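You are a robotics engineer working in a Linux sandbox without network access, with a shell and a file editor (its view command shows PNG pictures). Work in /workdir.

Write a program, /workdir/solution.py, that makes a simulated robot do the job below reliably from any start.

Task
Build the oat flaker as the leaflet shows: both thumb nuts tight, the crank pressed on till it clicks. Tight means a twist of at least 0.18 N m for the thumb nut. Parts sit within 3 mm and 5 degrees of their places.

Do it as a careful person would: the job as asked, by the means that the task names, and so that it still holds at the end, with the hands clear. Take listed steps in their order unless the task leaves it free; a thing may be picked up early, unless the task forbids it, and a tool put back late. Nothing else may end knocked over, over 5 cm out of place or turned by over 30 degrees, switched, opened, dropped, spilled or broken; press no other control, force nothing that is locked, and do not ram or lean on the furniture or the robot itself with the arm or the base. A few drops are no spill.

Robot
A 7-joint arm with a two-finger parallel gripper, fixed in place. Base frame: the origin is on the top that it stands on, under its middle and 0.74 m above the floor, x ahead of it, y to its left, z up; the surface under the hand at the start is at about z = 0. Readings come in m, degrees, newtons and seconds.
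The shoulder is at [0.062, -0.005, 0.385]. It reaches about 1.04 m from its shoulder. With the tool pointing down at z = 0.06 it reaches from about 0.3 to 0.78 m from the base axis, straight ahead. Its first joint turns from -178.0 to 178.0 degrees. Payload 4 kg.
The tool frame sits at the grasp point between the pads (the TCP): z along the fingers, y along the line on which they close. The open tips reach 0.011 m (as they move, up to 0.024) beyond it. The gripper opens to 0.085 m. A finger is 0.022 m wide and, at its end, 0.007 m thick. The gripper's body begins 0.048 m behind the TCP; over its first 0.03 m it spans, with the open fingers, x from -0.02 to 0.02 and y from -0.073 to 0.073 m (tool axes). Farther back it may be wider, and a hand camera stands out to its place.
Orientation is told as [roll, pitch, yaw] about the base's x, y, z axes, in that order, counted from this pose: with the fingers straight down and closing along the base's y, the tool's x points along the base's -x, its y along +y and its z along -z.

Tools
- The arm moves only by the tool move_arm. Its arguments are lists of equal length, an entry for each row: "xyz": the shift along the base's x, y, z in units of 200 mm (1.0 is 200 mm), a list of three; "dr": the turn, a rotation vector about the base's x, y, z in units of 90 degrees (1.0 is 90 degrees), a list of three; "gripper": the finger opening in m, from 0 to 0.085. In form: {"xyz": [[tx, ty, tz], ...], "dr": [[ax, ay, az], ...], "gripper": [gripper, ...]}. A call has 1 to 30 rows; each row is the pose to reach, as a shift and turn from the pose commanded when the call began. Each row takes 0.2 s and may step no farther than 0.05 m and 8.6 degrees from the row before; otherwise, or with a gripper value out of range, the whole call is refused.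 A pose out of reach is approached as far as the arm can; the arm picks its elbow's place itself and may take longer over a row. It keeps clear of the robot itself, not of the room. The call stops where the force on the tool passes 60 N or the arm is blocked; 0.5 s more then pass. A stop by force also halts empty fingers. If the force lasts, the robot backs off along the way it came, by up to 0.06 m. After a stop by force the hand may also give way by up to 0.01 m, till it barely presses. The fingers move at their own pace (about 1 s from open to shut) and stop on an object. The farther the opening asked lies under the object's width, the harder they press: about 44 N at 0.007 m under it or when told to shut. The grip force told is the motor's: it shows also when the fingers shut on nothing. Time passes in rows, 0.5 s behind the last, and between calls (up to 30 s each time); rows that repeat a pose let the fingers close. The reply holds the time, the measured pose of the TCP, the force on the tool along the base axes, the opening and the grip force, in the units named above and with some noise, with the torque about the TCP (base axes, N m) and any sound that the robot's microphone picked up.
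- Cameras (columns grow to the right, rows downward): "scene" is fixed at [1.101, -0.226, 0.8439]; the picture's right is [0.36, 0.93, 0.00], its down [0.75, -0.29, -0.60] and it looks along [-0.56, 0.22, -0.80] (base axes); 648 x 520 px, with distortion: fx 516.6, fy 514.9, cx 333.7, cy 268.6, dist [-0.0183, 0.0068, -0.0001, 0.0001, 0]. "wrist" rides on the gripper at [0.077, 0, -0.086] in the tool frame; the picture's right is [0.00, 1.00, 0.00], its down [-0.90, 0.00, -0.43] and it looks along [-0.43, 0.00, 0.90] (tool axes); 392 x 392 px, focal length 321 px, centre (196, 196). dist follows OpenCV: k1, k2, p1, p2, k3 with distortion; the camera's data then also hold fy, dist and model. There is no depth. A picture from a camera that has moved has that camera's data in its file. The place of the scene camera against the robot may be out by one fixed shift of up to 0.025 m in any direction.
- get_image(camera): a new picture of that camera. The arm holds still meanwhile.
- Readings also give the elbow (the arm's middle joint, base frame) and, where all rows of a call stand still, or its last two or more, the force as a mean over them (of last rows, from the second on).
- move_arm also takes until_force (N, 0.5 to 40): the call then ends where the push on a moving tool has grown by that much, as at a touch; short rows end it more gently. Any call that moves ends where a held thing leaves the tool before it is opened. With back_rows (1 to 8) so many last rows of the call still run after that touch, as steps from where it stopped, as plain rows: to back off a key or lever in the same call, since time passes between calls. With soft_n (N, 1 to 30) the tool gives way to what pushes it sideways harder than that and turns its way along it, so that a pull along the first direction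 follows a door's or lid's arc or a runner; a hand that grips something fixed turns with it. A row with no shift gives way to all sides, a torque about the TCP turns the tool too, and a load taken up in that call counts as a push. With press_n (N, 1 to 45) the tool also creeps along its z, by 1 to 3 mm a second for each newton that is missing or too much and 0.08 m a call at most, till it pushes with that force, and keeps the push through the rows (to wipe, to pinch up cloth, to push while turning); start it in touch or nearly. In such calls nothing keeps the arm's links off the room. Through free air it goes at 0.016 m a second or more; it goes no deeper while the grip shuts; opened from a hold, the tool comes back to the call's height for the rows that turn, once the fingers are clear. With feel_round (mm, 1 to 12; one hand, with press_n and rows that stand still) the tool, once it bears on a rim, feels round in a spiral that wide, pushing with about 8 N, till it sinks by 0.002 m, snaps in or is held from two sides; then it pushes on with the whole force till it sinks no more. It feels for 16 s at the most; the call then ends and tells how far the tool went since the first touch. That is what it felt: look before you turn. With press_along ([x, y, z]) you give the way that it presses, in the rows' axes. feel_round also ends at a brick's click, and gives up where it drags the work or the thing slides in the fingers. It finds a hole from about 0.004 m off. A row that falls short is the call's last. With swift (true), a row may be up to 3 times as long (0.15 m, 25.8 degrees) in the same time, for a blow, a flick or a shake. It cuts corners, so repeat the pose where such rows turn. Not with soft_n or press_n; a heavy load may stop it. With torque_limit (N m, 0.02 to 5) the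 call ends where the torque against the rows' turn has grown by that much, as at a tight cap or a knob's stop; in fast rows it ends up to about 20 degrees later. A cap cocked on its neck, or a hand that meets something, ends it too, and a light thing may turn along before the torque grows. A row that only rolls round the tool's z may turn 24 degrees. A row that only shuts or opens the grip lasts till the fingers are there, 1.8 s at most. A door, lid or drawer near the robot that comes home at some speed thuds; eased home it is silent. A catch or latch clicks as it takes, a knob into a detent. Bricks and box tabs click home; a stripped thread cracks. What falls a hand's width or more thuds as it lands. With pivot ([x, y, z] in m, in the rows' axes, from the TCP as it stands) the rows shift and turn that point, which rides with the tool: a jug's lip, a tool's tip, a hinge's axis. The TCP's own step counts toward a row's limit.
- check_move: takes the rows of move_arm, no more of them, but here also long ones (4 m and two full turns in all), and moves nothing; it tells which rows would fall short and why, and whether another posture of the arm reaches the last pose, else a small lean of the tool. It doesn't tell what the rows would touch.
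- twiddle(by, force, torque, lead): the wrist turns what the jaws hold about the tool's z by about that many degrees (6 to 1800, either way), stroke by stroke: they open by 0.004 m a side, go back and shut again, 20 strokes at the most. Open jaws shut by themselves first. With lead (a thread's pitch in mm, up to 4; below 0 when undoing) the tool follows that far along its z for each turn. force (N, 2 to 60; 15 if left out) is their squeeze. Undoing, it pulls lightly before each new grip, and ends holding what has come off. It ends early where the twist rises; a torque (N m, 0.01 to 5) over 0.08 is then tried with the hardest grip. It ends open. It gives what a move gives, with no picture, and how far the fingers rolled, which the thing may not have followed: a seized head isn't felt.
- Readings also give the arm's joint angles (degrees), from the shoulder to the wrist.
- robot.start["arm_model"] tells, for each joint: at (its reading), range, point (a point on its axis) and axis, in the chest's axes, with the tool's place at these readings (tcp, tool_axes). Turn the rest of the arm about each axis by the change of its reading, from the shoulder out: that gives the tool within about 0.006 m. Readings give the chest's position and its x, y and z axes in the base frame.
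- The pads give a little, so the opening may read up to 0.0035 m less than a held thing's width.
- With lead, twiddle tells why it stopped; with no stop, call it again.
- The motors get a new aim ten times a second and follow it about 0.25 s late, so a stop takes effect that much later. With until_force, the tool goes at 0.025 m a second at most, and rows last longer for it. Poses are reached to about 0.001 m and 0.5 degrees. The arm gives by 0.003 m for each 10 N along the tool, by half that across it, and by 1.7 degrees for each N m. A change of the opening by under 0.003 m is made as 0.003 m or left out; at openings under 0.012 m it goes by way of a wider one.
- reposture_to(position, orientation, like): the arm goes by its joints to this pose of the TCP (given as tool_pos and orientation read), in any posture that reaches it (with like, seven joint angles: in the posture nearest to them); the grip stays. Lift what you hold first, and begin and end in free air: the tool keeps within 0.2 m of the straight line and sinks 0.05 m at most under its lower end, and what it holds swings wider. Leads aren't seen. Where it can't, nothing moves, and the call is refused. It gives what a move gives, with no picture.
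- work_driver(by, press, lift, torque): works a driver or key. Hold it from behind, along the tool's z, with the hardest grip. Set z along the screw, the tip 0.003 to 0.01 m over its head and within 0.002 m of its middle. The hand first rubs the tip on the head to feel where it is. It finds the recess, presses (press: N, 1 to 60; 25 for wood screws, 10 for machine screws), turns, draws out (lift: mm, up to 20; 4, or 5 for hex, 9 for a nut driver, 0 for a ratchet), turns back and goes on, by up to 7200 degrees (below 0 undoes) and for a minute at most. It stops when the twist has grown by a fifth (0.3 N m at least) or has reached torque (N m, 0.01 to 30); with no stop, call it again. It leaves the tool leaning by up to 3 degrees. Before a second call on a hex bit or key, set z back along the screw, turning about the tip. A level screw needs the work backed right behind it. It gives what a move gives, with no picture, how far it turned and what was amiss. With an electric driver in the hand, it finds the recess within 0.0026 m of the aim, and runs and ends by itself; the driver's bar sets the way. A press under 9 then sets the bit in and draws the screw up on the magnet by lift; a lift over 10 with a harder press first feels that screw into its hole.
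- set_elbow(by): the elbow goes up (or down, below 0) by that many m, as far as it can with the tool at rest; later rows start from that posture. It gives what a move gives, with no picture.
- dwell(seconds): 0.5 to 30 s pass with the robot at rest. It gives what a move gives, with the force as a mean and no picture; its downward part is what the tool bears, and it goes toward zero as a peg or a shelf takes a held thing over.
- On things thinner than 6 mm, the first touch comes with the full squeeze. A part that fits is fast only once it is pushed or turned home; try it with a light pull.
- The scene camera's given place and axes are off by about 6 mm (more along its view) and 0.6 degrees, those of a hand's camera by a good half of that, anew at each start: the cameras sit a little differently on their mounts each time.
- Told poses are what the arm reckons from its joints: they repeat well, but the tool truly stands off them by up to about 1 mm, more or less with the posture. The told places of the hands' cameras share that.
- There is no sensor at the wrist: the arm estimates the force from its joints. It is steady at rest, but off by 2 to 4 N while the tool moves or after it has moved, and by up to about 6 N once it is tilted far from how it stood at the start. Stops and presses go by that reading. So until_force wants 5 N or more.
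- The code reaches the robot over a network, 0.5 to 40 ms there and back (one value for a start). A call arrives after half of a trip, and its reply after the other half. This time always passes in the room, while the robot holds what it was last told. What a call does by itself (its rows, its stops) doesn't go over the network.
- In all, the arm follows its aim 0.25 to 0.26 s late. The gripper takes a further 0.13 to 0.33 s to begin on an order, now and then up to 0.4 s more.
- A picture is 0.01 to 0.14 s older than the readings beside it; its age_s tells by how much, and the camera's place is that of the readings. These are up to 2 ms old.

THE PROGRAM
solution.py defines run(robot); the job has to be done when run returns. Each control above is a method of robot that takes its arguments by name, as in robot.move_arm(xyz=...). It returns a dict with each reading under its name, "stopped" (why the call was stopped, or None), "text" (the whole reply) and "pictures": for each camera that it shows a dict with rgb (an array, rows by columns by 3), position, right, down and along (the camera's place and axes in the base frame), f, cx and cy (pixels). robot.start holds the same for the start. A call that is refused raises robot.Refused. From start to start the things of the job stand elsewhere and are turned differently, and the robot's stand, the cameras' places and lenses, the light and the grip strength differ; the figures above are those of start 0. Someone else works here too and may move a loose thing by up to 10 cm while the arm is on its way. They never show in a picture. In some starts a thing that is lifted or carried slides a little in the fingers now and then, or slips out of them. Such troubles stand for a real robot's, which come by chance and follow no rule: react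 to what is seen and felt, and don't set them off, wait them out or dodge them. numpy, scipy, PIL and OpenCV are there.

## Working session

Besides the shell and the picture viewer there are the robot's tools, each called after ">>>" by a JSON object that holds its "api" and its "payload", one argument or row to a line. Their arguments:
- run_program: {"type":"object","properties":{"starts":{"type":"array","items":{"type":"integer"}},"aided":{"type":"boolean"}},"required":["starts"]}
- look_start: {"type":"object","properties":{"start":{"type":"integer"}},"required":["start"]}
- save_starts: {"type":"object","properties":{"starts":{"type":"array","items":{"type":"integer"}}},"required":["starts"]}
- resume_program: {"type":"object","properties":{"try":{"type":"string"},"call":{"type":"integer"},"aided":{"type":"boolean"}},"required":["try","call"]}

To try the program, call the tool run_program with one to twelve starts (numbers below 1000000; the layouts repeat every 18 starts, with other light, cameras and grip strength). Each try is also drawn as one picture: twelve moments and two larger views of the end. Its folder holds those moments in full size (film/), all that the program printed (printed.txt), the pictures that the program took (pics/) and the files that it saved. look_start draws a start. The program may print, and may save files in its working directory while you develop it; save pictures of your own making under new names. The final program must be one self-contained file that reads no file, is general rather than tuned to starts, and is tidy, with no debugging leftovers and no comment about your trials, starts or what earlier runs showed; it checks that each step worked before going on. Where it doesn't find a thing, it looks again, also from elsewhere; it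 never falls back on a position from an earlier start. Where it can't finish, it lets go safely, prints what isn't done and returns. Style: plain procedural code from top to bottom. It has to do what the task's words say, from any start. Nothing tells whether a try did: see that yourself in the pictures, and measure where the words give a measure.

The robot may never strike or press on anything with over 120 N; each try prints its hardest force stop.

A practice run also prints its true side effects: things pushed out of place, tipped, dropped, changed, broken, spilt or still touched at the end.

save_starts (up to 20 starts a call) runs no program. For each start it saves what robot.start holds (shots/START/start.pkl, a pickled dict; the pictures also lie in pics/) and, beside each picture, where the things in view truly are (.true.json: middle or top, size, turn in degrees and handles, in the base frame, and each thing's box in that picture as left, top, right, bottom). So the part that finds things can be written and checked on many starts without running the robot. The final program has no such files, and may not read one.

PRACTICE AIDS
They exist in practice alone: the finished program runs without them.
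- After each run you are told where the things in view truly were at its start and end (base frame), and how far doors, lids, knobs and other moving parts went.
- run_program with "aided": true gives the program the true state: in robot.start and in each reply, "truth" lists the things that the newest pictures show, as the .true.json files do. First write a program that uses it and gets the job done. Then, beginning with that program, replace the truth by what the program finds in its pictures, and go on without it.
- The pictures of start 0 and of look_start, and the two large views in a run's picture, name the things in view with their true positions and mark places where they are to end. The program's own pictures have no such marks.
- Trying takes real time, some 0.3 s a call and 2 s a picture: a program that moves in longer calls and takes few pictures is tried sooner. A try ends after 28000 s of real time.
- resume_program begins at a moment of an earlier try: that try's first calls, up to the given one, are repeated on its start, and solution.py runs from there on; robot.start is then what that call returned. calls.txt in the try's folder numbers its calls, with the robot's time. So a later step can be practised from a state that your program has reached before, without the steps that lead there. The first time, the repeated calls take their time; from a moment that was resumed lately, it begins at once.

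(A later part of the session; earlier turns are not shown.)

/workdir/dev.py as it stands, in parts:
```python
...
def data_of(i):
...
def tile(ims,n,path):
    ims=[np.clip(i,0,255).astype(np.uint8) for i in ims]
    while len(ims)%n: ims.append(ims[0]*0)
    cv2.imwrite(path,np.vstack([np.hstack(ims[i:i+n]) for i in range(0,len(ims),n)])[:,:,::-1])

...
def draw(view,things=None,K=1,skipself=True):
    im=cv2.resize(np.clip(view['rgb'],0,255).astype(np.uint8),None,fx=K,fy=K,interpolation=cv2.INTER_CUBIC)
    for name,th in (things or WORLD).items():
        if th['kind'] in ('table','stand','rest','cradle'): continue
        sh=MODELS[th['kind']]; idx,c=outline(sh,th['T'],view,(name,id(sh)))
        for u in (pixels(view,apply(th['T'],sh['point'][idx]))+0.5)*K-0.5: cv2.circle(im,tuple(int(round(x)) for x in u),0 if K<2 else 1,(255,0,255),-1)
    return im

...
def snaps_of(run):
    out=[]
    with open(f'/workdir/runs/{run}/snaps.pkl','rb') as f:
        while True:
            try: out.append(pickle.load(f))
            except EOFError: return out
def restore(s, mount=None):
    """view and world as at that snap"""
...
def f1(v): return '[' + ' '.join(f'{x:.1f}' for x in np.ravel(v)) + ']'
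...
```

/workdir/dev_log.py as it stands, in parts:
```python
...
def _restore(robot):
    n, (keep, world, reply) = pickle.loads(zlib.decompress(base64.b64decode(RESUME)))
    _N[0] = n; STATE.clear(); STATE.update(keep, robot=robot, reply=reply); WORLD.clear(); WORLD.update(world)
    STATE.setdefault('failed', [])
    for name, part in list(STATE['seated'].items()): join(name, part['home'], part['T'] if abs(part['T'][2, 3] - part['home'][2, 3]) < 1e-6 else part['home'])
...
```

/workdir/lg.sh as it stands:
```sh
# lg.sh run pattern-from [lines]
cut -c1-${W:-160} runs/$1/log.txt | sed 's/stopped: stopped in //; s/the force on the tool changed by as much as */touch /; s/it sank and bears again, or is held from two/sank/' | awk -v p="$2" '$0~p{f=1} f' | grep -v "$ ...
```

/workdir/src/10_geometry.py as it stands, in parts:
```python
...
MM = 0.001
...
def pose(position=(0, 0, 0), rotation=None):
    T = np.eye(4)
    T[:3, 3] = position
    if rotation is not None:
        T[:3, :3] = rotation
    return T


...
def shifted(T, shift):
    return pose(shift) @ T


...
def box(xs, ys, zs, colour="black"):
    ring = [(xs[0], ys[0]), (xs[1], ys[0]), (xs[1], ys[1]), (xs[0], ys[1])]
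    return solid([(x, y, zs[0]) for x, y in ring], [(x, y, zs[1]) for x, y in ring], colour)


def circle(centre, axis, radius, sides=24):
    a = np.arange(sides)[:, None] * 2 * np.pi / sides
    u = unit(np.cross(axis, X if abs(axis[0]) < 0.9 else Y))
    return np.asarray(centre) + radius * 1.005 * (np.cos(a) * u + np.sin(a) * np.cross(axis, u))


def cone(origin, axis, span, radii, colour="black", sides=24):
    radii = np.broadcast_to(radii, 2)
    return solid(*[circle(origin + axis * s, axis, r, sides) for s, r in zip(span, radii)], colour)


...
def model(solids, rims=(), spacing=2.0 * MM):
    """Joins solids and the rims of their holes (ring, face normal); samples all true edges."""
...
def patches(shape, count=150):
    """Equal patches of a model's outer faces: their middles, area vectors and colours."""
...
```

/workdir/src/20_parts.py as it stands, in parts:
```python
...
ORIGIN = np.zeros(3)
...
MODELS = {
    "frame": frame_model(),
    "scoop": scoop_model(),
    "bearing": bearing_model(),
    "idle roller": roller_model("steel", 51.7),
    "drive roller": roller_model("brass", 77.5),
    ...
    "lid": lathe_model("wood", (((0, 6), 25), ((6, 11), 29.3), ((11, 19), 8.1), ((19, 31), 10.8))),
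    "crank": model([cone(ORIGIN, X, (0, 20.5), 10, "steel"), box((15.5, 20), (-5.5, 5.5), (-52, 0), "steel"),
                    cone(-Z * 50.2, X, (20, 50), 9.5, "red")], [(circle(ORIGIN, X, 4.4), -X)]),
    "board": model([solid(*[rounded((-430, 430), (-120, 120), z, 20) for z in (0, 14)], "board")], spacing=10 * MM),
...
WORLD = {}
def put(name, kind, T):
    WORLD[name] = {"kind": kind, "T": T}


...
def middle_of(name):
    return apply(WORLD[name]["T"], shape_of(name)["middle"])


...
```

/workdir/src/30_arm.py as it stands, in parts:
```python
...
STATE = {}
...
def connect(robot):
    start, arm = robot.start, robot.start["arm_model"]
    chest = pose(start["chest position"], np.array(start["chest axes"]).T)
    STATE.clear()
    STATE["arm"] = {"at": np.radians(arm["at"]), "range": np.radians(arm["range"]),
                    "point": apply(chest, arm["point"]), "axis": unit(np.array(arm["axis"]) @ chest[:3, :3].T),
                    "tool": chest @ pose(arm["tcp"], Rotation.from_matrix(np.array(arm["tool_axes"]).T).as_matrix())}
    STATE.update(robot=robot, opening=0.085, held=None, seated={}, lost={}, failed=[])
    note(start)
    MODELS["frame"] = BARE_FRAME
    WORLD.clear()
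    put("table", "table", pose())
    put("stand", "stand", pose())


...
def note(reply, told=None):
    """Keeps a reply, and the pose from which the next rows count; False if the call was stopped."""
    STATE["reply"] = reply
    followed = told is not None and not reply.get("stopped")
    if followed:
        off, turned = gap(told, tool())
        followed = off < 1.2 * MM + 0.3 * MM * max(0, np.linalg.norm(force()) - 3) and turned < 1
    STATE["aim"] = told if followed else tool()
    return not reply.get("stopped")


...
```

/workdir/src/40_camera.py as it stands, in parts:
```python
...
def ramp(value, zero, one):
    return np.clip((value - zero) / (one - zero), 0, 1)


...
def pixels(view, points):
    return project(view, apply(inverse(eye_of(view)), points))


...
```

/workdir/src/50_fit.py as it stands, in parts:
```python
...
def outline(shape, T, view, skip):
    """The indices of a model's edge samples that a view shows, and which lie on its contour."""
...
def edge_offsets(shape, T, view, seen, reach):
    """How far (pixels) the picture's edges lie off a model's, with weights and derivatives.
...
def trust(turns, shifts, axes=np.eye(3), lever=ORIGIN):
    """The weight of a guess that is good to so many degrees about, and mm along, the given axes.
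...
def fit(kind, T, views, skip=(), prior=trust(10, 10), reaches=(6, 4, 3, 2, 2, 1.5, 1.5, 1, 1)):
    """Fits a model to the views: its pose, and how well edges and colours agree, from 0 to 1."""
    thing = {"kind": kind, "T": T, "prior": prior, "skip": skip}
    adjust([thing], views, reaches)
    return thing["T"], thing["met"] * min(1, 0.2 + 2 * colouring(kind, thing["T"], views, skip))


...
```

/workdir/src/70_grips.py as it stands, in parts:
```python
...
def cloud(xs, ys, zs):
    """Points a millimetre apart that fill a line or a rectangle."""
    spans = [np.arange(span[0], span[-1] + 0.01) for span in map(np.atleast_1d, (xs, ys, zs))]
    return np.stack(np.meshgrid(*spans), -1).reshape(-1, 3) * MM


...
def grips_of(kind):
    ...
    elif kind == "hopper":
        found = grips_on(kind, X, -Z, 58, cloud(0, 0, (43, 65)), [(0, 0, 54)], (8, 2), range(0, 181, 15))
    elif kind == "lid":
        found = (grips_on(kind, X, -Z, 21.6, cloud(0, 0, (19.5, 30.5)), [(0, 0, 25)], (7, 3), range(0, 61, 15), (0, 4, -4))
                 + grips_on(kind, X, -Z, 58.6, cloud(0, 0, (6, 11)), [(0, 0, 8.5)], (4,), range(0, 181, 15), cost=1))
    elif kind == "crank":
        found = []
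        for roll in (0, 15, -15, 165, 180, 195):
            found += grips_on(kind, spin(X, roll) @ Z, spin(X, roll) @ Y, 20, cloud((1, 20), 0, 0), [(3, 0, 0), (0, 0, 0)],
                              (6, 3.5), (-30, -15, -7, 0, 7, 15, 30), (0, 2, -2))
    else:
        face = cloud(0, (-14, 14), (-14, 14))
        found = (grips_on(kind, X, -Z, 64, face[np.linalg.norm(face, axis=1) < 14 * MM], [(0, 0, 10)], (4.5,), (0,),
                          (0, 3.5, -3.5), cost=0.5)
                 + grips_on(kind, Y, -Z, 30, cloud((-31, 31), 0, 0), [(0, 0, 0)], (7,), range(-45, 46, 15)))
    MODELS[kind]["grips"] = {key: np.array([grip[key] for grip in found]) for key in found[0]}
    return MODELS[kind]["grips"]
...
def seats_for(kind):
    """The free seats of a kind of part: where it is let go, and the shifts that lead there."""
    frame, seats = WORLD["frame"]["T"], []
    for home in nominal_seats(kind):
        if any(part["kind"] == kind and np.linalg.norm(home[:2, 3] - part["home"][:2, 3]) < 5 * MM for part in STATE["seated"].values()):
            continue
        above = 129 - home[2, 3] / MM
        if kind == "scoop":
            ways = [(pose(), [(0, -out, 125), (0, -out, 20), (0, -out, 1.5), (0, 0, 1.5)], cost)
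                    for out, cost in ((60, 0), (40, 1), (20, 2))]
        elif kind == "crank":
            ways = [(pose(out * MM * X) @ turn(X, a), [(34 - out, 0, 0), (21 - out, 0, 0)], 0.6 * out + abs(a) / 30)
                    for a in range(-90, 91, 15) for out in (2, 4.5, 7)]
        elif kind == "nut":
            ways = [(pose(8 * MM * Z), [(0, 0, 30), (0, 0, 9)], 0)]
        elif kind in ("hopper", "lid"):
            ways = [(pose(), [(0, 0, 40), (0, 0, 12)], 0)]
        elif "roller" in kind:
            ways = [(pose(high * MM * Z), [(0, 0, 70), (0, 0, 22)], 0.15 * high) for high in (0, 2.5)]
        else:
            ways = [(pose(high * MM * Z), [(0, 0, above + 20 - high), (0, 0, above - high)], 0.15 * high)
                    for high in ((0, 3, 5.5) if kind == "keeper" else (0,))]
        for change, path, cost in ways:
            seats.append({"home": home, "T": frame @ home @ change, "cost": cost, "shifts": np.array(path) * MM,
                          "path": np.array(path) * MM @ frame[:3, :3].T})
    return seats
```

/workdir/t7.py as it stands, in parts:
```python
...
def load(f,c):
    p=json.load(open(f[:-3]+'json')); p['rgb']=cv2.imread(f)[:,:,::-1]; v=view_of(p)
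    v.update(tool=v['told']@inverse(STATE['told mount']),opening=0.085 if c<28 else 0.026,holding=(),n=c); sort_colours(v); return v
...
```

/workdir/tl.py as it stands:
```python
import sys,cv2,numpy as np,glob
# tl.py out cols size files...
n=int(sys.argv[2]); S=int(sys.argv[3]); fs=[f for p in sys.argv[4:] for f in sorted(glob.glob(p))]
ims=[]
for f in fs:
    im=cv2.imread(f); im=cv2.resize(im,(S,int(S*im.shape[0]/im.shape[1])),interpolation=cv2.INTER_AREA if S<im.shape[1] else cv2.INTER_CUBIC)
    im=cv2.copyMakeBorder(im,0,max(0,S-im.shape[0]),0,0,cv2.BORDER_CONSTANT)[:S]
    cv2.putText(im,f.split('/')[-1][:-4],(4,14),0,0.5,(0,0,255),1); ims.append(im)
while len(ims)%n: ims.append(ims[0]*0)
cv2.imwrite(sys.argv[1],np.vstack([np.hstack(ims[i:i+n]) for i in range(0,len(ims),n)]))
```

```bash
cd /workdir && cat t12.py t4.py both.sh; W=200 bash lg.sh 021_start9 'INSTALL crank' 22
```

```text
exec(open('dev.py').read())
import sys
ORDER=['scoop','bearing 1','bearing 2','idle roller','drive roller','keeper 1','keeper 2','bridge','nut 1','nut 2','hopper','lid','crank']
for i in eval(sys.argv[1]):
    connect(FakeRobot(pickle.load(open(f'shots/{i}/start.pkl','rb')))); m,W=pickle.load(open(f'tmp/w{i}.pkl','rb')); WORLD.update(W)
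    for n in ORDER[:-1]:
        home=seats_for(KINDS[n])[0]['home']; join(n,home,home)
    t0=time.time(); p=plan_for('crank')
    print(i,f'{time.time()-t0:.0f}s',p and (f"cost {p['cost']:.1f} x{p['transfers']} G{f1(1e3 * inverse(p['hold']['grip'])[:3, 3])} dir{f1(10 * p['hold']['grip'][2, :3])} tilts {angle(p['take']['tool'][:3, 2], -Z):.0f},{angle(p['leave']['tool'][:3, 2], -Z):.0f}",f1(p['leave']['part'][:3,2]@WORLD['frame']['T'][:3,:3]),f1(1e3*p['hold']['centre']),p['leave']['seat'] and f1(1e3*(inverse(WORLD['frame']['T'])@p['leave']['part'])[:3,3])),flush=True)
exec(open('dev.py').read())
import sys
F0=MODELS['frame']
ORDER=['scoop','bearing 1','bearing 2','idle roller','drive roller','keeper 1','keeper 2','bridge','nut 1','nut 2','hopper','lid','crank']
if 0 in eval(sys.argv[1]):
  for k in MAIN_COLOUR:
    if k!='frame': t0=time.time(); print(k,len(grips_of(k)['G']),f'{time.time()-t0:.1f}s',end='; ')
  print()
for i in eval(sys.argv[1]):
    connect(FakeRobot(pickle.load(open(f'shots/{i}/start.pkl','rb')))); m,W=pickle.load(open(f'tmp/w{i}.pkl','rb')); WORLD.update(W); STATE['seated']={}; MODELS['frame']=F0
    msg=''; t0=time.time()
    for n in ORDER:
        if n not in WORLD: msg+=f' {n}?'; continue
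        kind=WORLD[n]['kind']; seats=seats_for(kind); t1=time.time()
        p=plan_for(n)
        if p is None: msg+=f' **{n} NONE r={np.linalg.norm(middle_of(n)):.2f}**'
        else: msg+=f" {n[:3]}{p['cost']:.0f}"+(f"x{p['transfers']}" if p['transfers']>1 else '')+f"[{p['hold']['width']*1e3:.0f},{angle(p['take']['tool'][:3,2],-Z):.0f},{angle(p['leave']['tool'][:3,2],-Z):.0f}]"
        if time.time()-t1>8: msg+=f'({time.time()-t1:.0f}s)'
        home=(p['leave']['seat'] if p and p['leave']['seat'] else seats[0])['home']
        join(n,home,home)
    print(i,f'{time.time()-t0:.0f}s',msg,flush=True)
(timeout 570 python $1 'range(0,18,2)' > tmp/o1 2>&1 & timeout 570 python $1 'range(1,18,2)' > tmp/o2 2>&1; wait); cat tmp/o1 tmp/o2
1052s #416 INSTALL crank
1056s #418    get_image stopped: None F None w None {'taken': ''}
1059s #420    get_image stopped: None F None w None {'taken': ''}
1059s #420    recognise crank q=0.73 ('[687.8 409.9 24.1]', 'up [0.0 10.0 -0.0]')
1059s #420   locate crank True turn[6.0 10.3 0.9] shift[0.2 -0.9 -8.6] ERR[-0.2 -1.1 0.1]
1059s #420   plan crank cost 15.1 x2 w20 G[0.4 20.9 -0.0] dir[1.2 -9.9 0.0] tilts 7,7 open 34 11s
1076s #423    get_image stopped: None F None w None {'taken': ''}
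1080s #426    feel left 1.2 F [1.1 -1.4 1.9]
1083s #429    get_image stopped: None F None w None {'taken': ''}
1083s #429    grip q=0.60 turn[-0.0 0.5 0.0] shift[1.9 -0.0 -2.3] ERR[0.8 1.4 -2.7]
1083s #429   take crank True w 0.0199 F 29.9
1088s #431    get_image stopped: None F None w None {'taken': ''}
1088s #431    grip q=0.64 turn[-0.0 -0.0 0.0] shift[-0.1 0.0 0.0] ERR[0.7 1.6 -3.2]
1089s #433    move_arm row 9: touch F [0.4, -1.5, 1.7] w 0.0199 {}
1091s #433    feel left 3.2 F [0.4 -1.5 1.7]
1094s #435   set_down True
1095s #437    get_image stopped: None F None w None {'taken': ''}
1097s #439    get_image stopped: None F None w None {'taken': ''}
1097s #439    recognise crank q=0.75 ('[471.6 213.1 26.4]', 'up [-0.0 10.0 -0.0]')
1097s #439   locate crank True turn[-0.1 0.0 -0.1] shift[0.6 -2.0 -0.3] ERR[1.6 -1.9 2.4]
1097s #439   plan crank cost 10.5 x1 w20 G[6.5 20.2 5.4] dir[-2.6 -9.3 -2.5] tilts 21,21 open 34 10s
1110s #441    get_image stopped: None F None w None {'taken': ''}
```

```bash
cd /workdir && W=200 V=get_image bash lg.sh 021_start9 '#441' 14; python tl.py tmp/a.png 3 520 runs/021_start9/d04*.jpg; ls runs/021_start9/*.jpg
```

```text
1115s #444    feel left 1.1 F [2.2 -2.5 1.7]
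1118s #447    grip q=0.65 turn[-0.0 -0.0 0.0] shift[0.6 -0.1 -0.0] ERR[0.5 1.7 -3.3]
1118s #447   take crank True w 0.0191 F 30.1
1131s #451    grip q=0.74 turn[-0.0 -0.0 0.0] shift[0.0 -0.0 -0.0] ERR[1.3 0.6 -2.5]
1131s #451    frame True turn[0.0 -0.0 0.1] shift[-1.2 0.7 0.0] ERR[-1.6 -0.8 0.2]
1134s #453    feel left 0.5 F [2.5 -1.1 0.5]
1134s #454    grip q=0.74 turn[-0.0 -0.0 0.0] shift[0.0 -0.0 -0.0] ERR[1.4 1.4 -2.7]
1134s #454    frame True turn[0.0 0.0 0.0] shift[0.2 -0.1 -0.0] ERR[-1.4 -0.7 0.2]
1138s #457    feel left 1.0 F [-0.3 -2.9 2.8]
1138s #457 in mouth [72.0 -15.5 88.0] F [2.7 1.1 2.8] | ["joints allow a turn about the tool's z of: [140.0, -340.0]"]
1138s #457   bring_to_seat True
1138s #458 [[0.42, -0.096, 0.088]] [[0.46, -0.01, 0.076]] [[0.441, -0.013, 0.101]]
1139s #459 push mouth [70.0 -15.4 88.0] F [1.0 1.0 0.6] | ["joints allow a turn about the tool's z of: [140.0, -340.0]"]
1140s #460 push mouth [69.3 -15.3 87.9] F [1.9 0.9 2.8] | ["joints allow a turn about the tool's z of: [140.0, -340.0]"]
runs/021_start9/d0429_1_grip.jpg
runs/021_start9/d0431_2_grip.jpg
runs/021_start9/d0447_3_grip.jpg
runs/021_start9/d0451_4_grip.jpg
runs/021_start9/d0451_5_frame.jpg
runs/021_start9/d0454_6_grip.jpg
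runs/021_start9/d0454_7_frame.jpg
```

View /workdir/tmp/a.png

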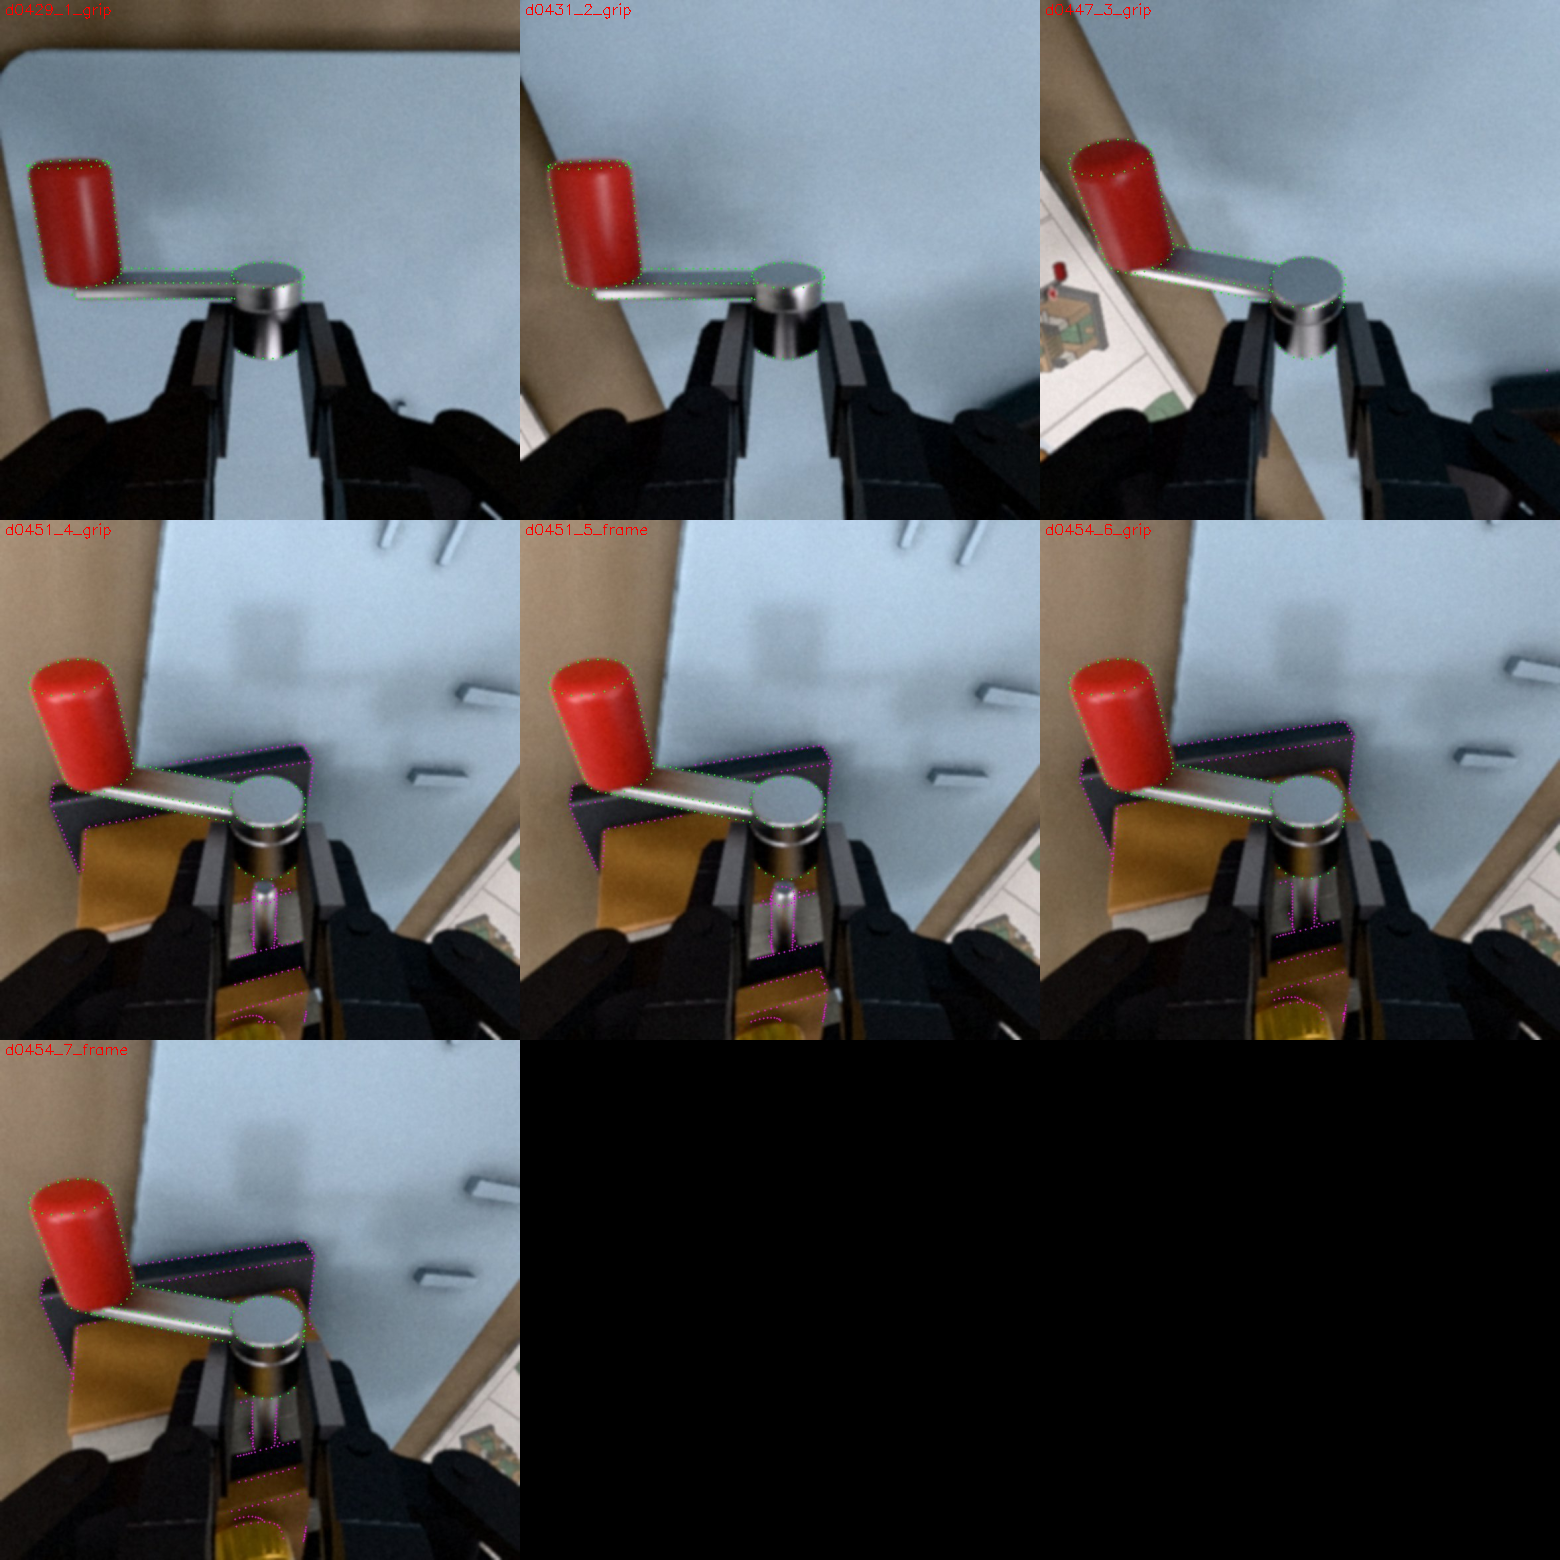

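```bash
cd /workdir && cat > t14.py <<'E'
exec(open('dev.py').read())
from scipy.optimize import least_squares
def crank(p):
    hl,hr,a0,a1,aw,R,r,h0,h1,bev=p
    m=model([cone(ORIGIN, X, (0, hl), hr, "steel"), box((a0, a1), (-aw, aw), (-52, 0), "steel"),
      cone(-Z * R, X, (h0, h0+bev), (r-bev,r), "red"),cone(-Z * R, X, (h0+bev, h1-bev), r, "red"),cone(-Z * R, X, (h1-bev, h1), (r,r-bev), "red")], [(circle(ORIGIN, X, 4.4), -X)])
    return m
sets=[]
for run in ('020_start9','021_start9'):
    S=snaps_of(run)
    for ns in ((418,420),(437,438,439,440)):
        ss=[s for s in S if s['n'] in ns and not s['held']]
        vs=[restore(s) for s in ss]
        nxt=[s for s in S if s['n']>max(ns)][0]; restore(nxt)
        sets.append((vs,nxt['world'],nxt['mount'],nxt['world']['crank']['T']))
for i in (2,3,4,7,9,15,16,17):
    d=data_of(i); m,W=pickle.load(open(f'tmp/w{i}.pkl','rb'))
    vs=[v for n,vv in d['close'] for v in vv if v and 'crank' in n]
    if len(vs)>=2 and 'crank' in W and abs(W['crank']['T'][2,1])>0.99: sets.append((vs,W,m,W['crank']['T']))
print(len(sets))
p=np.array([20.5,10,15.5,20,5.5,50.2,9.5,20,50,1.2])
def offs(p,seen=None):
    sh=crank(p); out=[]
    for vs,W,m,T in sets:
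        WORLD.clear(); WORLD.update(W); STATE['mount']=m
        for v in vs:
            e=edge_offsets(sh,T,v,outline(sh,T,v,('crank',)),1.5); out.append((e['weight']*ramp(np.abs(e['offset']),0.9,0.1)).sum()/e['total'])
    return np.mean(out)
def refit(p):
    sh=crank(p); sh['patches']=patches(sh); MODELS['crank']=sh; zs=[]
    for k,(vs,W,m,T) in enumerate(sets):
        WORLD.clear(); WORLD.update(W); STATE['mount']=m
        T=shifted(T,Z*(0.024-T[2,3])) if T[2,3]>0.018 else T
        T,q=fit('crank',T,vs,('crank',),trust((0.3,0.3,10),(10,10,0.2)),(2,2,1.5,1.5,1,1)); sets[k]=(vs,W,m,T)
        zs.append((q,1e3*(fit('crank',T,vs,('crank',),trust(5,10),(2,2,1.5,1.5,1,1))[0][2,3]-T[2,3])))
    return np.array(zs)
for it in range(4):
    z=refit(p); print(f1(p),round(offs(p),3),'q',z[:,0].mean().round(3),'dz',f1(z[:,1]),flush=True)
    for j in range(len(p)):
        st=np.array([-1.2,-0.6,-0.3,0,0.3,0.6,1.2]); sc=[offs(p+np.eye(len(p))[j]*s) if p[j]+s>0.2 else 0 for s in st]; p[j]+=st[np.argmax(sc)]
ims=[]
for vs,W,m,T in sets[:6]:
    WORLD.clear(); WORLD.update(W); STATE['mount']=m; put('crank','crank',T)
    for v in vs[:2]:
        c=(pixels(v,middle_of('crank'))*4).astype(int).clip(230,392*4-230); ims.append(draw(v,{'crank':WORLD['crank']},4)[c[1]-230:c[1]+230,c[0]-230:c[0]+230])
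tile(ims[:9],3,'tmp/a.png')
E
timeout 570 python t14.py
```

```text
4
[20.5 10.0 15.5 20.0 5.5 50.2 9.5 20.0 50.0 1.2] 0.204 q 0.693 dz [-0.7 0.2 -0.4 0.4]
[20.8 10.3 15.5 19.7 5.8 50.5 9.5 19.4 51.2 1.2] 0.251 q 0.758 dz [-0.4 -0.9 -0.2 -1.0]
[20.8 10.6 15.5 19.7 5.5 49.9 9.5 19.4 51.2 1.5] 0.231 q 0.72 dz [-0.1 0.8 -1.1 -0.3]
[20.8 10.9 15.5 19.7 5.8 49.6 9.5 19.1 51.2 1.5] 0.233 q 0.714 dz [-0.4 0.9 -0.9 0.4]
```

```bash
cd /workdir && python - <<'E'
exec(open('dev.py').read())
d=data_of(2); print([n for n,v in d['close']])
S=snaps_of('021_start9'); ims=[]
for n in (429,447,451):
    s=[x for x in S if x['n']==n][0]; im=s['pic']['rgb'][90:290,0:260]
    im=(255*(im/255.)**0.7).astype(np.uint8); ims.append(cv2.resize(im,None,fx=3,fy=3,interpolation=cv2.INTER_CUBIC))
for n in (437,):
    s=[x for x in S if x['n']==n][0]; im=s['pic']['rgb'][70:270,66:326]
    im=(255*(im/255.)**0.7).astype(np.uint8); ims.append(cv2.resize(im,None,fx=3,fy=3,interpolation=cv2.INTER_CUBIC))
tile(ims,2,'tmp/b.png')
E
```

```text
[{'name': 'idle roller', 'centre': [0.734, -0.295, 0.029], 'size': [0.03, 0.03, 0.104], 'yaw': 45.0, 'tilt': 90, 'foot_top_z': [0.012, 0.046]}, {'name': 'crank handle', 'centre': [0.225, 0.111, 0.024], 'size': [0.07, 0.02, 0.053], 'yaw': -135.0, 'tilt': 90, 'foot_top_z': [0.014, 0.034]}]
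```

View /workdir/tmp/b.png

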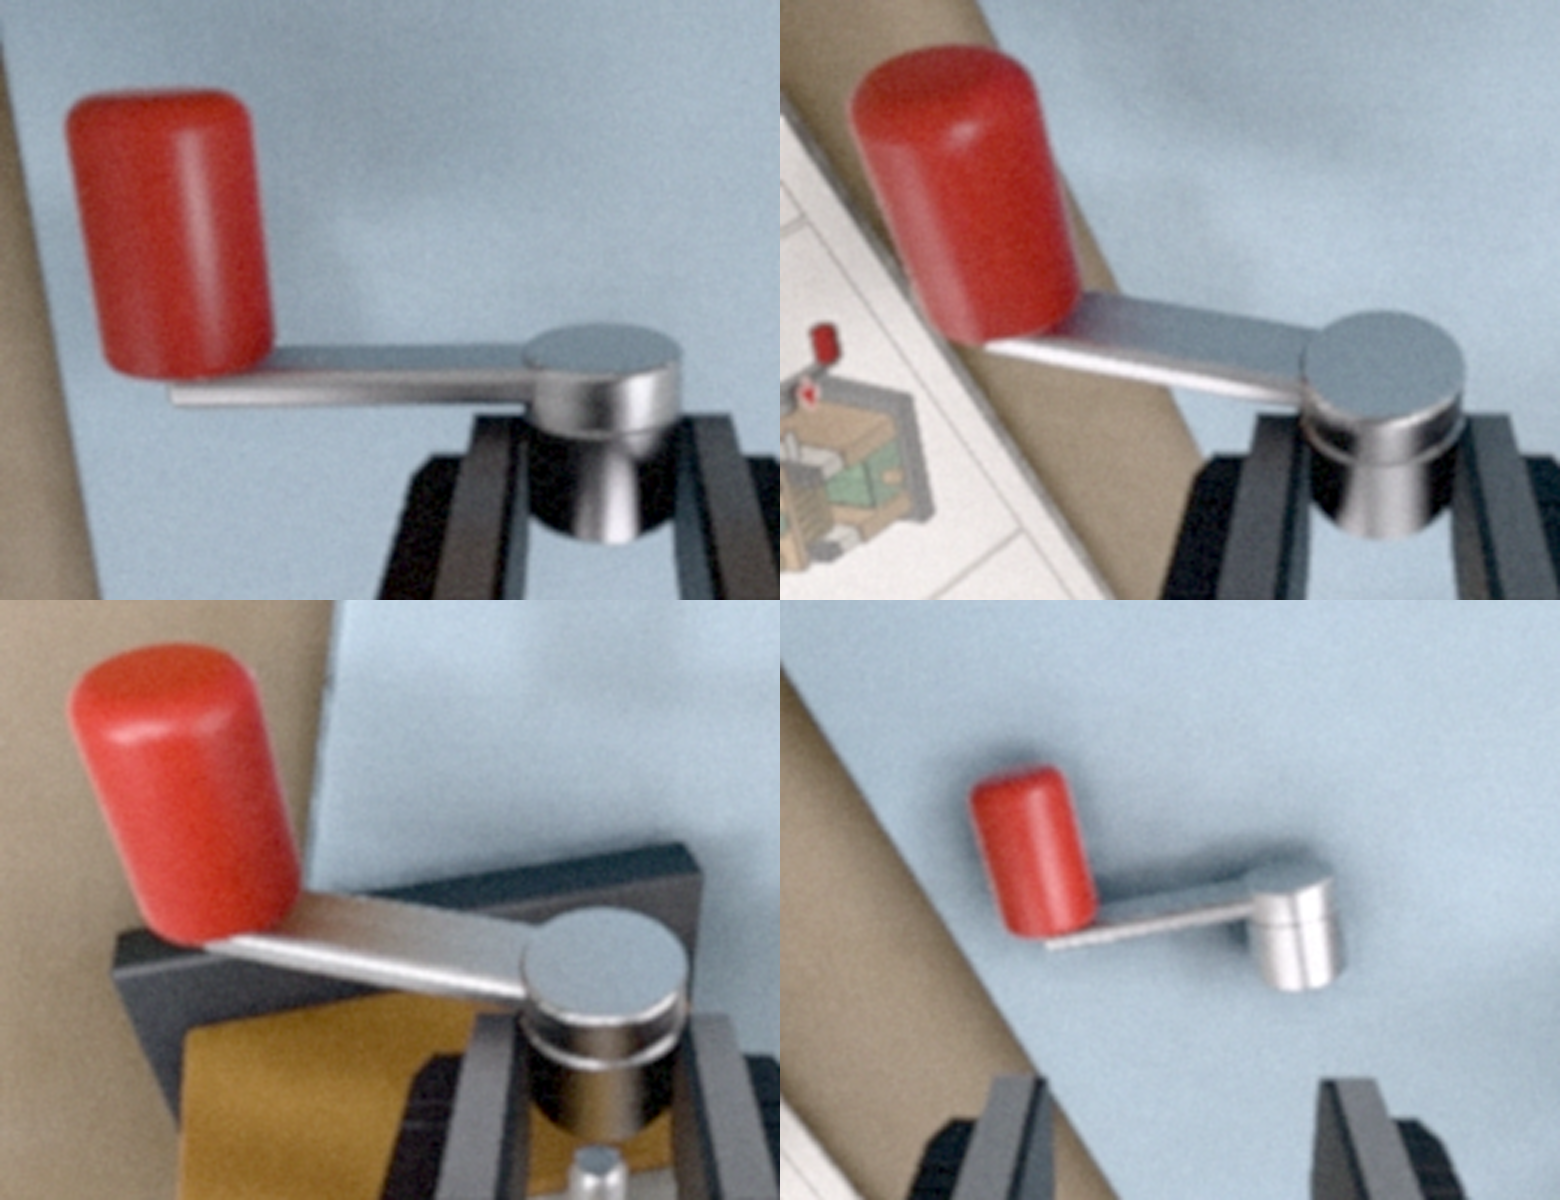

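```bash
cd /workdir && python - <<'E'
s=open('t14.py').read()
s=s.replace("if v and 'crank' in n]","if v and 'crank' in n['name']]")
s=s[:s.index("for it in range(4)")]+'''
old=list(sets)
for q,dx in (([20.5,10,15.5,20,5.5,50.2,9.5,20,50,0.3],0),([23,10,17,21,6,50,10,21,53,2],1.6),([22.5,10,17,21,5.7,50,9.5,21,53,1.8],1.6),([22,10,16.5,20.5,6,50,9.6,20.5,52.5,1.8],1),([22,10,16.5,20.5,6,50,10,20.5,52.5,2.2],1),([21.5,10,16,20,6,50,9.7,20,52,1.8],0.5)):
    sets[:]=[(a,b,c,T@pose(-dx*MM*X)) for a,b,c,T in old]; p=np.array(q,float)
    z=refit(p); z=refit(p)
    S=snaps_of('021_start9'); hand=[]
    for n,ez in ((429,-0.4),(431,-3.2),(447,-3.3),(451,-2.5)):
        s=[x for x in S if x['n']==n][0]; v=restore(s); MODELS['crank']['skin']=None
        g=v['tool']@s['held']['grip']@pose(-dx*MM*X); T,qq=fit('crank',g,[v],(id(MODELS['crank']),),trust(2,4),(4,3,2,2,1.5,1.5,1,1,1))
        hand+=[qq*10,ez+1e3*(T[:3,3]-g[:3,3])@v['tool'][:3,2]]
    print(f1(p),round(offs(p),3),'q',z[:,0].mean().round(3),'dz',f1(z[:,1]),'hand',f1(hand),flush=True)
'''
open('t14.py','w').write(s)
E
timeout 570 python t14.py
```

```text
12
[20.5 10.0 15.5 20.0 5.5 50.2 9.5 20.0 50.0 0.3] 0.255 q 0.758 dz [-0.6 0.5 -0.3 0.9 -0.3 1.0 -0.6 1.7 0.3 0.4 -0.6 1.0] hand [6.8 -2.0 7.0 -2.5 6.8 -2.5 7.6 -2.1]
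[23.0 10.0 17.0 21.0 6.0 50.0 10.0 21.0 53.0 2.0] 0.283 q 0.719 dz [-2.0 -1.6 -1.4 -0.9 -0.8 -1.3 -0.8 1.0 -0.2 -1.5 -0.3 -0.2] hand [6.3 -0.2 6.8 -0.9 4.5 -0.2 6.8 0.1]
[22.5 10.0 17.0 21.0 5.7 50.0 9.5 21.0 53.0 1.8] 0.273 q 0.764 dz [-1.5 -1.0 -1.0 -0.5 -0.6 0.6 -0.3 1.1 -0.2 -0.2 -0.7 0.4] hand [7.4 -1.1 7.3 -2.1 6.9 -1.0 8.0 -0.6]
[22.0 10.0 16.5 20.5 6.0 50.0 9.6 20.5 52.5 1.8] 0.285 q 0.774 dz [-1.2 -0.7 -0.6 -0.3 -0.6 1.0 -0.2 0.9 -0.4 -0.7 -0.6 0.3] hand [7.9 -1.7 7.7 -2.3 5.7 -0.4 7.3 -1.0]
[22.0 10.0 16.5 20.5 6.0 50.0 10.0 20.5 52.5 2.2] 0.299 q 0.757 dz [-1.6 -1.3 -0.9 -0.5 -0.6 0.6 -0.6 0.6 -0.5 -1.3 -0.5 0.2] hand [7.0 -1.0 7.2 -1.5 4.7 -0.7 6.6 -0.7]
[21.5 10.0 16.0 20.0 6.0 50.0 9.7 20.0 52.0 1.8] 0.305 q 0.781 dz [-0.9 0.1 -0.4 0.3 -0.6 0.9 -0.1 1.3 -0.3 -0.8 -0.6 0.6] hand [8.2 -2.0 7.8 -2.5 5.9 -0.7 6.9 -0.4]
```

```bash
cd /workdir && python - <<'E'
import re
def sub(path, old, new, n=1):
    s=open(path).read(); assert s.count(old)>=1, (path, old); open(path,'w').write(s.replace(old,new) if n==0 else s.replace(old,new,n))
sub('src/20_parts.py','''model([cone(ORIGIN, X, (0, 20.5), 10, "steel"), box((15.5, 20), (-5.5, 5.5), (-52, 0), "steel"),
                    cone(-Z * 50.2, X, (20, 50), 9.5, "red")], [(circle(ORIGIN, X, 4.4), -X)]),''',
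'''model([cone(ORIGIN, X, (0, 22.2), 10, "steel"), box((16.7, 20.7), (-5.9, 5.9), (-52, 0), "steel")]
                   + [cone(-Z * 50, X, span, radii, "red") for span, radii in
                      (((20.7, 22.6), (7.8, 9.65)), ((22.6, 50.8), 9.65), ((50.8, 52.7), (9.65, 7.8)))],
                   [(circle(ORIGIN, X, 4.4), -X)]),''')
sub('src/70_grips.py','cloud((1, 20), 0, 0), [(3, 0, 0), (0, 0, 0)],','cloud((1, 21), 0, 0), [(4, 0, 0), (1, 0, 0)],')
sub('src/70_grips.py','''[(34 - out, 0, 0), (21 - out, 0, 0)], 0.6 * out + abs(a) / 30)
                    for a in range(-90, 91, 15) for out in (2, 4.5, 7)]''','''[(34 - out, 0, 0), (22 - out, 0, 0)], out + 2 + abs(a) / 60)
                    for a in range(-90, 91, 15) for out in (-2, 0.5, 3, 6)]''')
sub('src/30_arm.py','seated={}, lost={}, failed=[])','seated={}, lost={}, failed=[], clicked=False)')
sub('src/30_arm.py','''    STATE["reply"] = reply
    followed''','''    STATE["reply"] = reply
    STATE["clicked"] |= any(word in str(reply.get("heard")) for word in ("snap", "click"))
    followed''')
E
sed -i "s/STATE.setdefault('failed', \[\])/STATE.setdefault('failed', []); STATE.setdefault('clicked', False)/" dev_log.py; bash both.sh t12.py
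```

```text
0 11s ('cost 11.8 x1 G[7.5 20.9 -0.0] dir[-2.6 -9.7 0.0] tilts 15,21', '[-0.0 -1.0 0.3]', '[4.4 0.0 20.4]', '[63.5 -15.5 87.3]')
2 9s ('cost 15.7 x2 G[4.0 20.4 5.5] dir[0.0 -9.7 -2.6] tilts 15,15', '[-1.0 -0.3 0.0]', '[-3.5 0.0 21.1]', None)
4 14s ('cost 16.0 x2 G[-1.5 20.4 -0.0] dir[2.6 -9.7 0.0] tilts 15,15', '[-0.9 0.5 0.0]', '[3.4 0.0 22.0]', None)
6 7s ('cost 15.9 x2 G[-1.5 20.4 -0.0] dir[2.6 -9.7 0.0] tilts 15,15', '[0.5 -0.9 0.0]', '[3.4 0.0 22.0]', None)
8 15s ('cost 18.1 x2 G[1.4 20.9 -0.0] dir[1.2 -9.9 0.0] tilts 7,7', '[-0.4 0.9 -0.0]', '[3.5 -0.0 21.5]', None)
10 7s ('cost 13.4 x1 G[9.8 19.3 -0.0] dir[-5.0 -8.7 0.0] tilts 30,30', '[-0.0 -1.0 0.0]', '[5.9 0.0 18.8]', '[63.5 -15.5 87.3]')
12 11s ('cost 15.7 x2 G[4.0 20.4 5.5] dir[0.0 -9.7 -2.6] tilts 15,15', '[-0.3 -1.0 0.0]', '[-3.5 0.0 21.1]', None)
14 11s ('cost 15.5 x2 G[-1.5 20.4 -0.0] dir[2.6 -9.7 0.0] tilts 15,15', '[-0.7 -0.7 -0.0]', '[3.4 0.0 22.0]', None)
16 11s ('cost 15.7 x2 G[4.0 20.4 5.5] dir[0.0 -9.7 -2.6] tilts 15,15', '[-0.2 -1.0 0.0]', '[3.5 -0.0 21.1]', None)
1 13s ('cost 14.9 x2 G[1.4 20.9 -0.0] dir[1.2 -9.9 0.0] tilts 7,7', '[-0.2 -1.0 0.0]', '[3.5 -0.0 21.5]', None)
3 13s ('cost 15.6 x2 G[-0.8 17.9 -0.0] dir[2.6 -9.7 0.0] tilts 15,15', '[-0.7 0.7 -0.0]', '[3.4 0.0 19.5]', None)
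5 11s ('cost 15.0 x2 G[1.7 18.4 -0.0] dir[1.2 -9.9 0.0] tilts 7,7', '[0.4 -0.9 -0.0]', '[3.5 0.0 19.0]', None)
7 9s ('cost 15.3 x2 G[-0.8 17.9 -0.0] dir[2.6 -9.7 0.0] tilts 15,15', '[0.9 -0.5 -0.0]', '[3.4 0.0 19.5]', None)
9 12s ('cost 15.1 x2 G[1.4 20.9 -0.0] dir[1.2 -9.9 0.0] tilts 7,7', '[0.5 0.9 -0.0]', '[3.5 -0.0 21.5]', None)
11 6s ('cost 11.3 x1 G[7.5 20.9 -0.0] dir[-2.6 -9.7 0.0] tilts 15,21', '[0.0 -1.0 0.3]', '[4.4 0.0 20.4]', '[63.5 -15.5 87.3]')
13 9s ('cost 11.8 x1 G[7.5 20.9 -0.0] dir[-2.6 -9.7 0.0] tilts 15,21', '[-0.0 -1.0 0.3]', '[4.4 0.0 20.4]', '[63.5 -15.5 87.3]')
15 11s ('cost 15.0 x2 G[1.4 20.9 -0.0] dir[1.2 -9.9 0.0] tilts 7,7', '[-0.9 -0.5 0.0]', '[3.5 -0.0 21.5]', None)
17 11s ('cost 15.6 x1 G[6.6 20.2 5.4] dir[-1.2 -9.6 -2.6] tilts 15,7', '[-0.0 -1.0 0.3]', '[3.5 0.0 20.7]', '[69.0 -15.5 87.3]')
```

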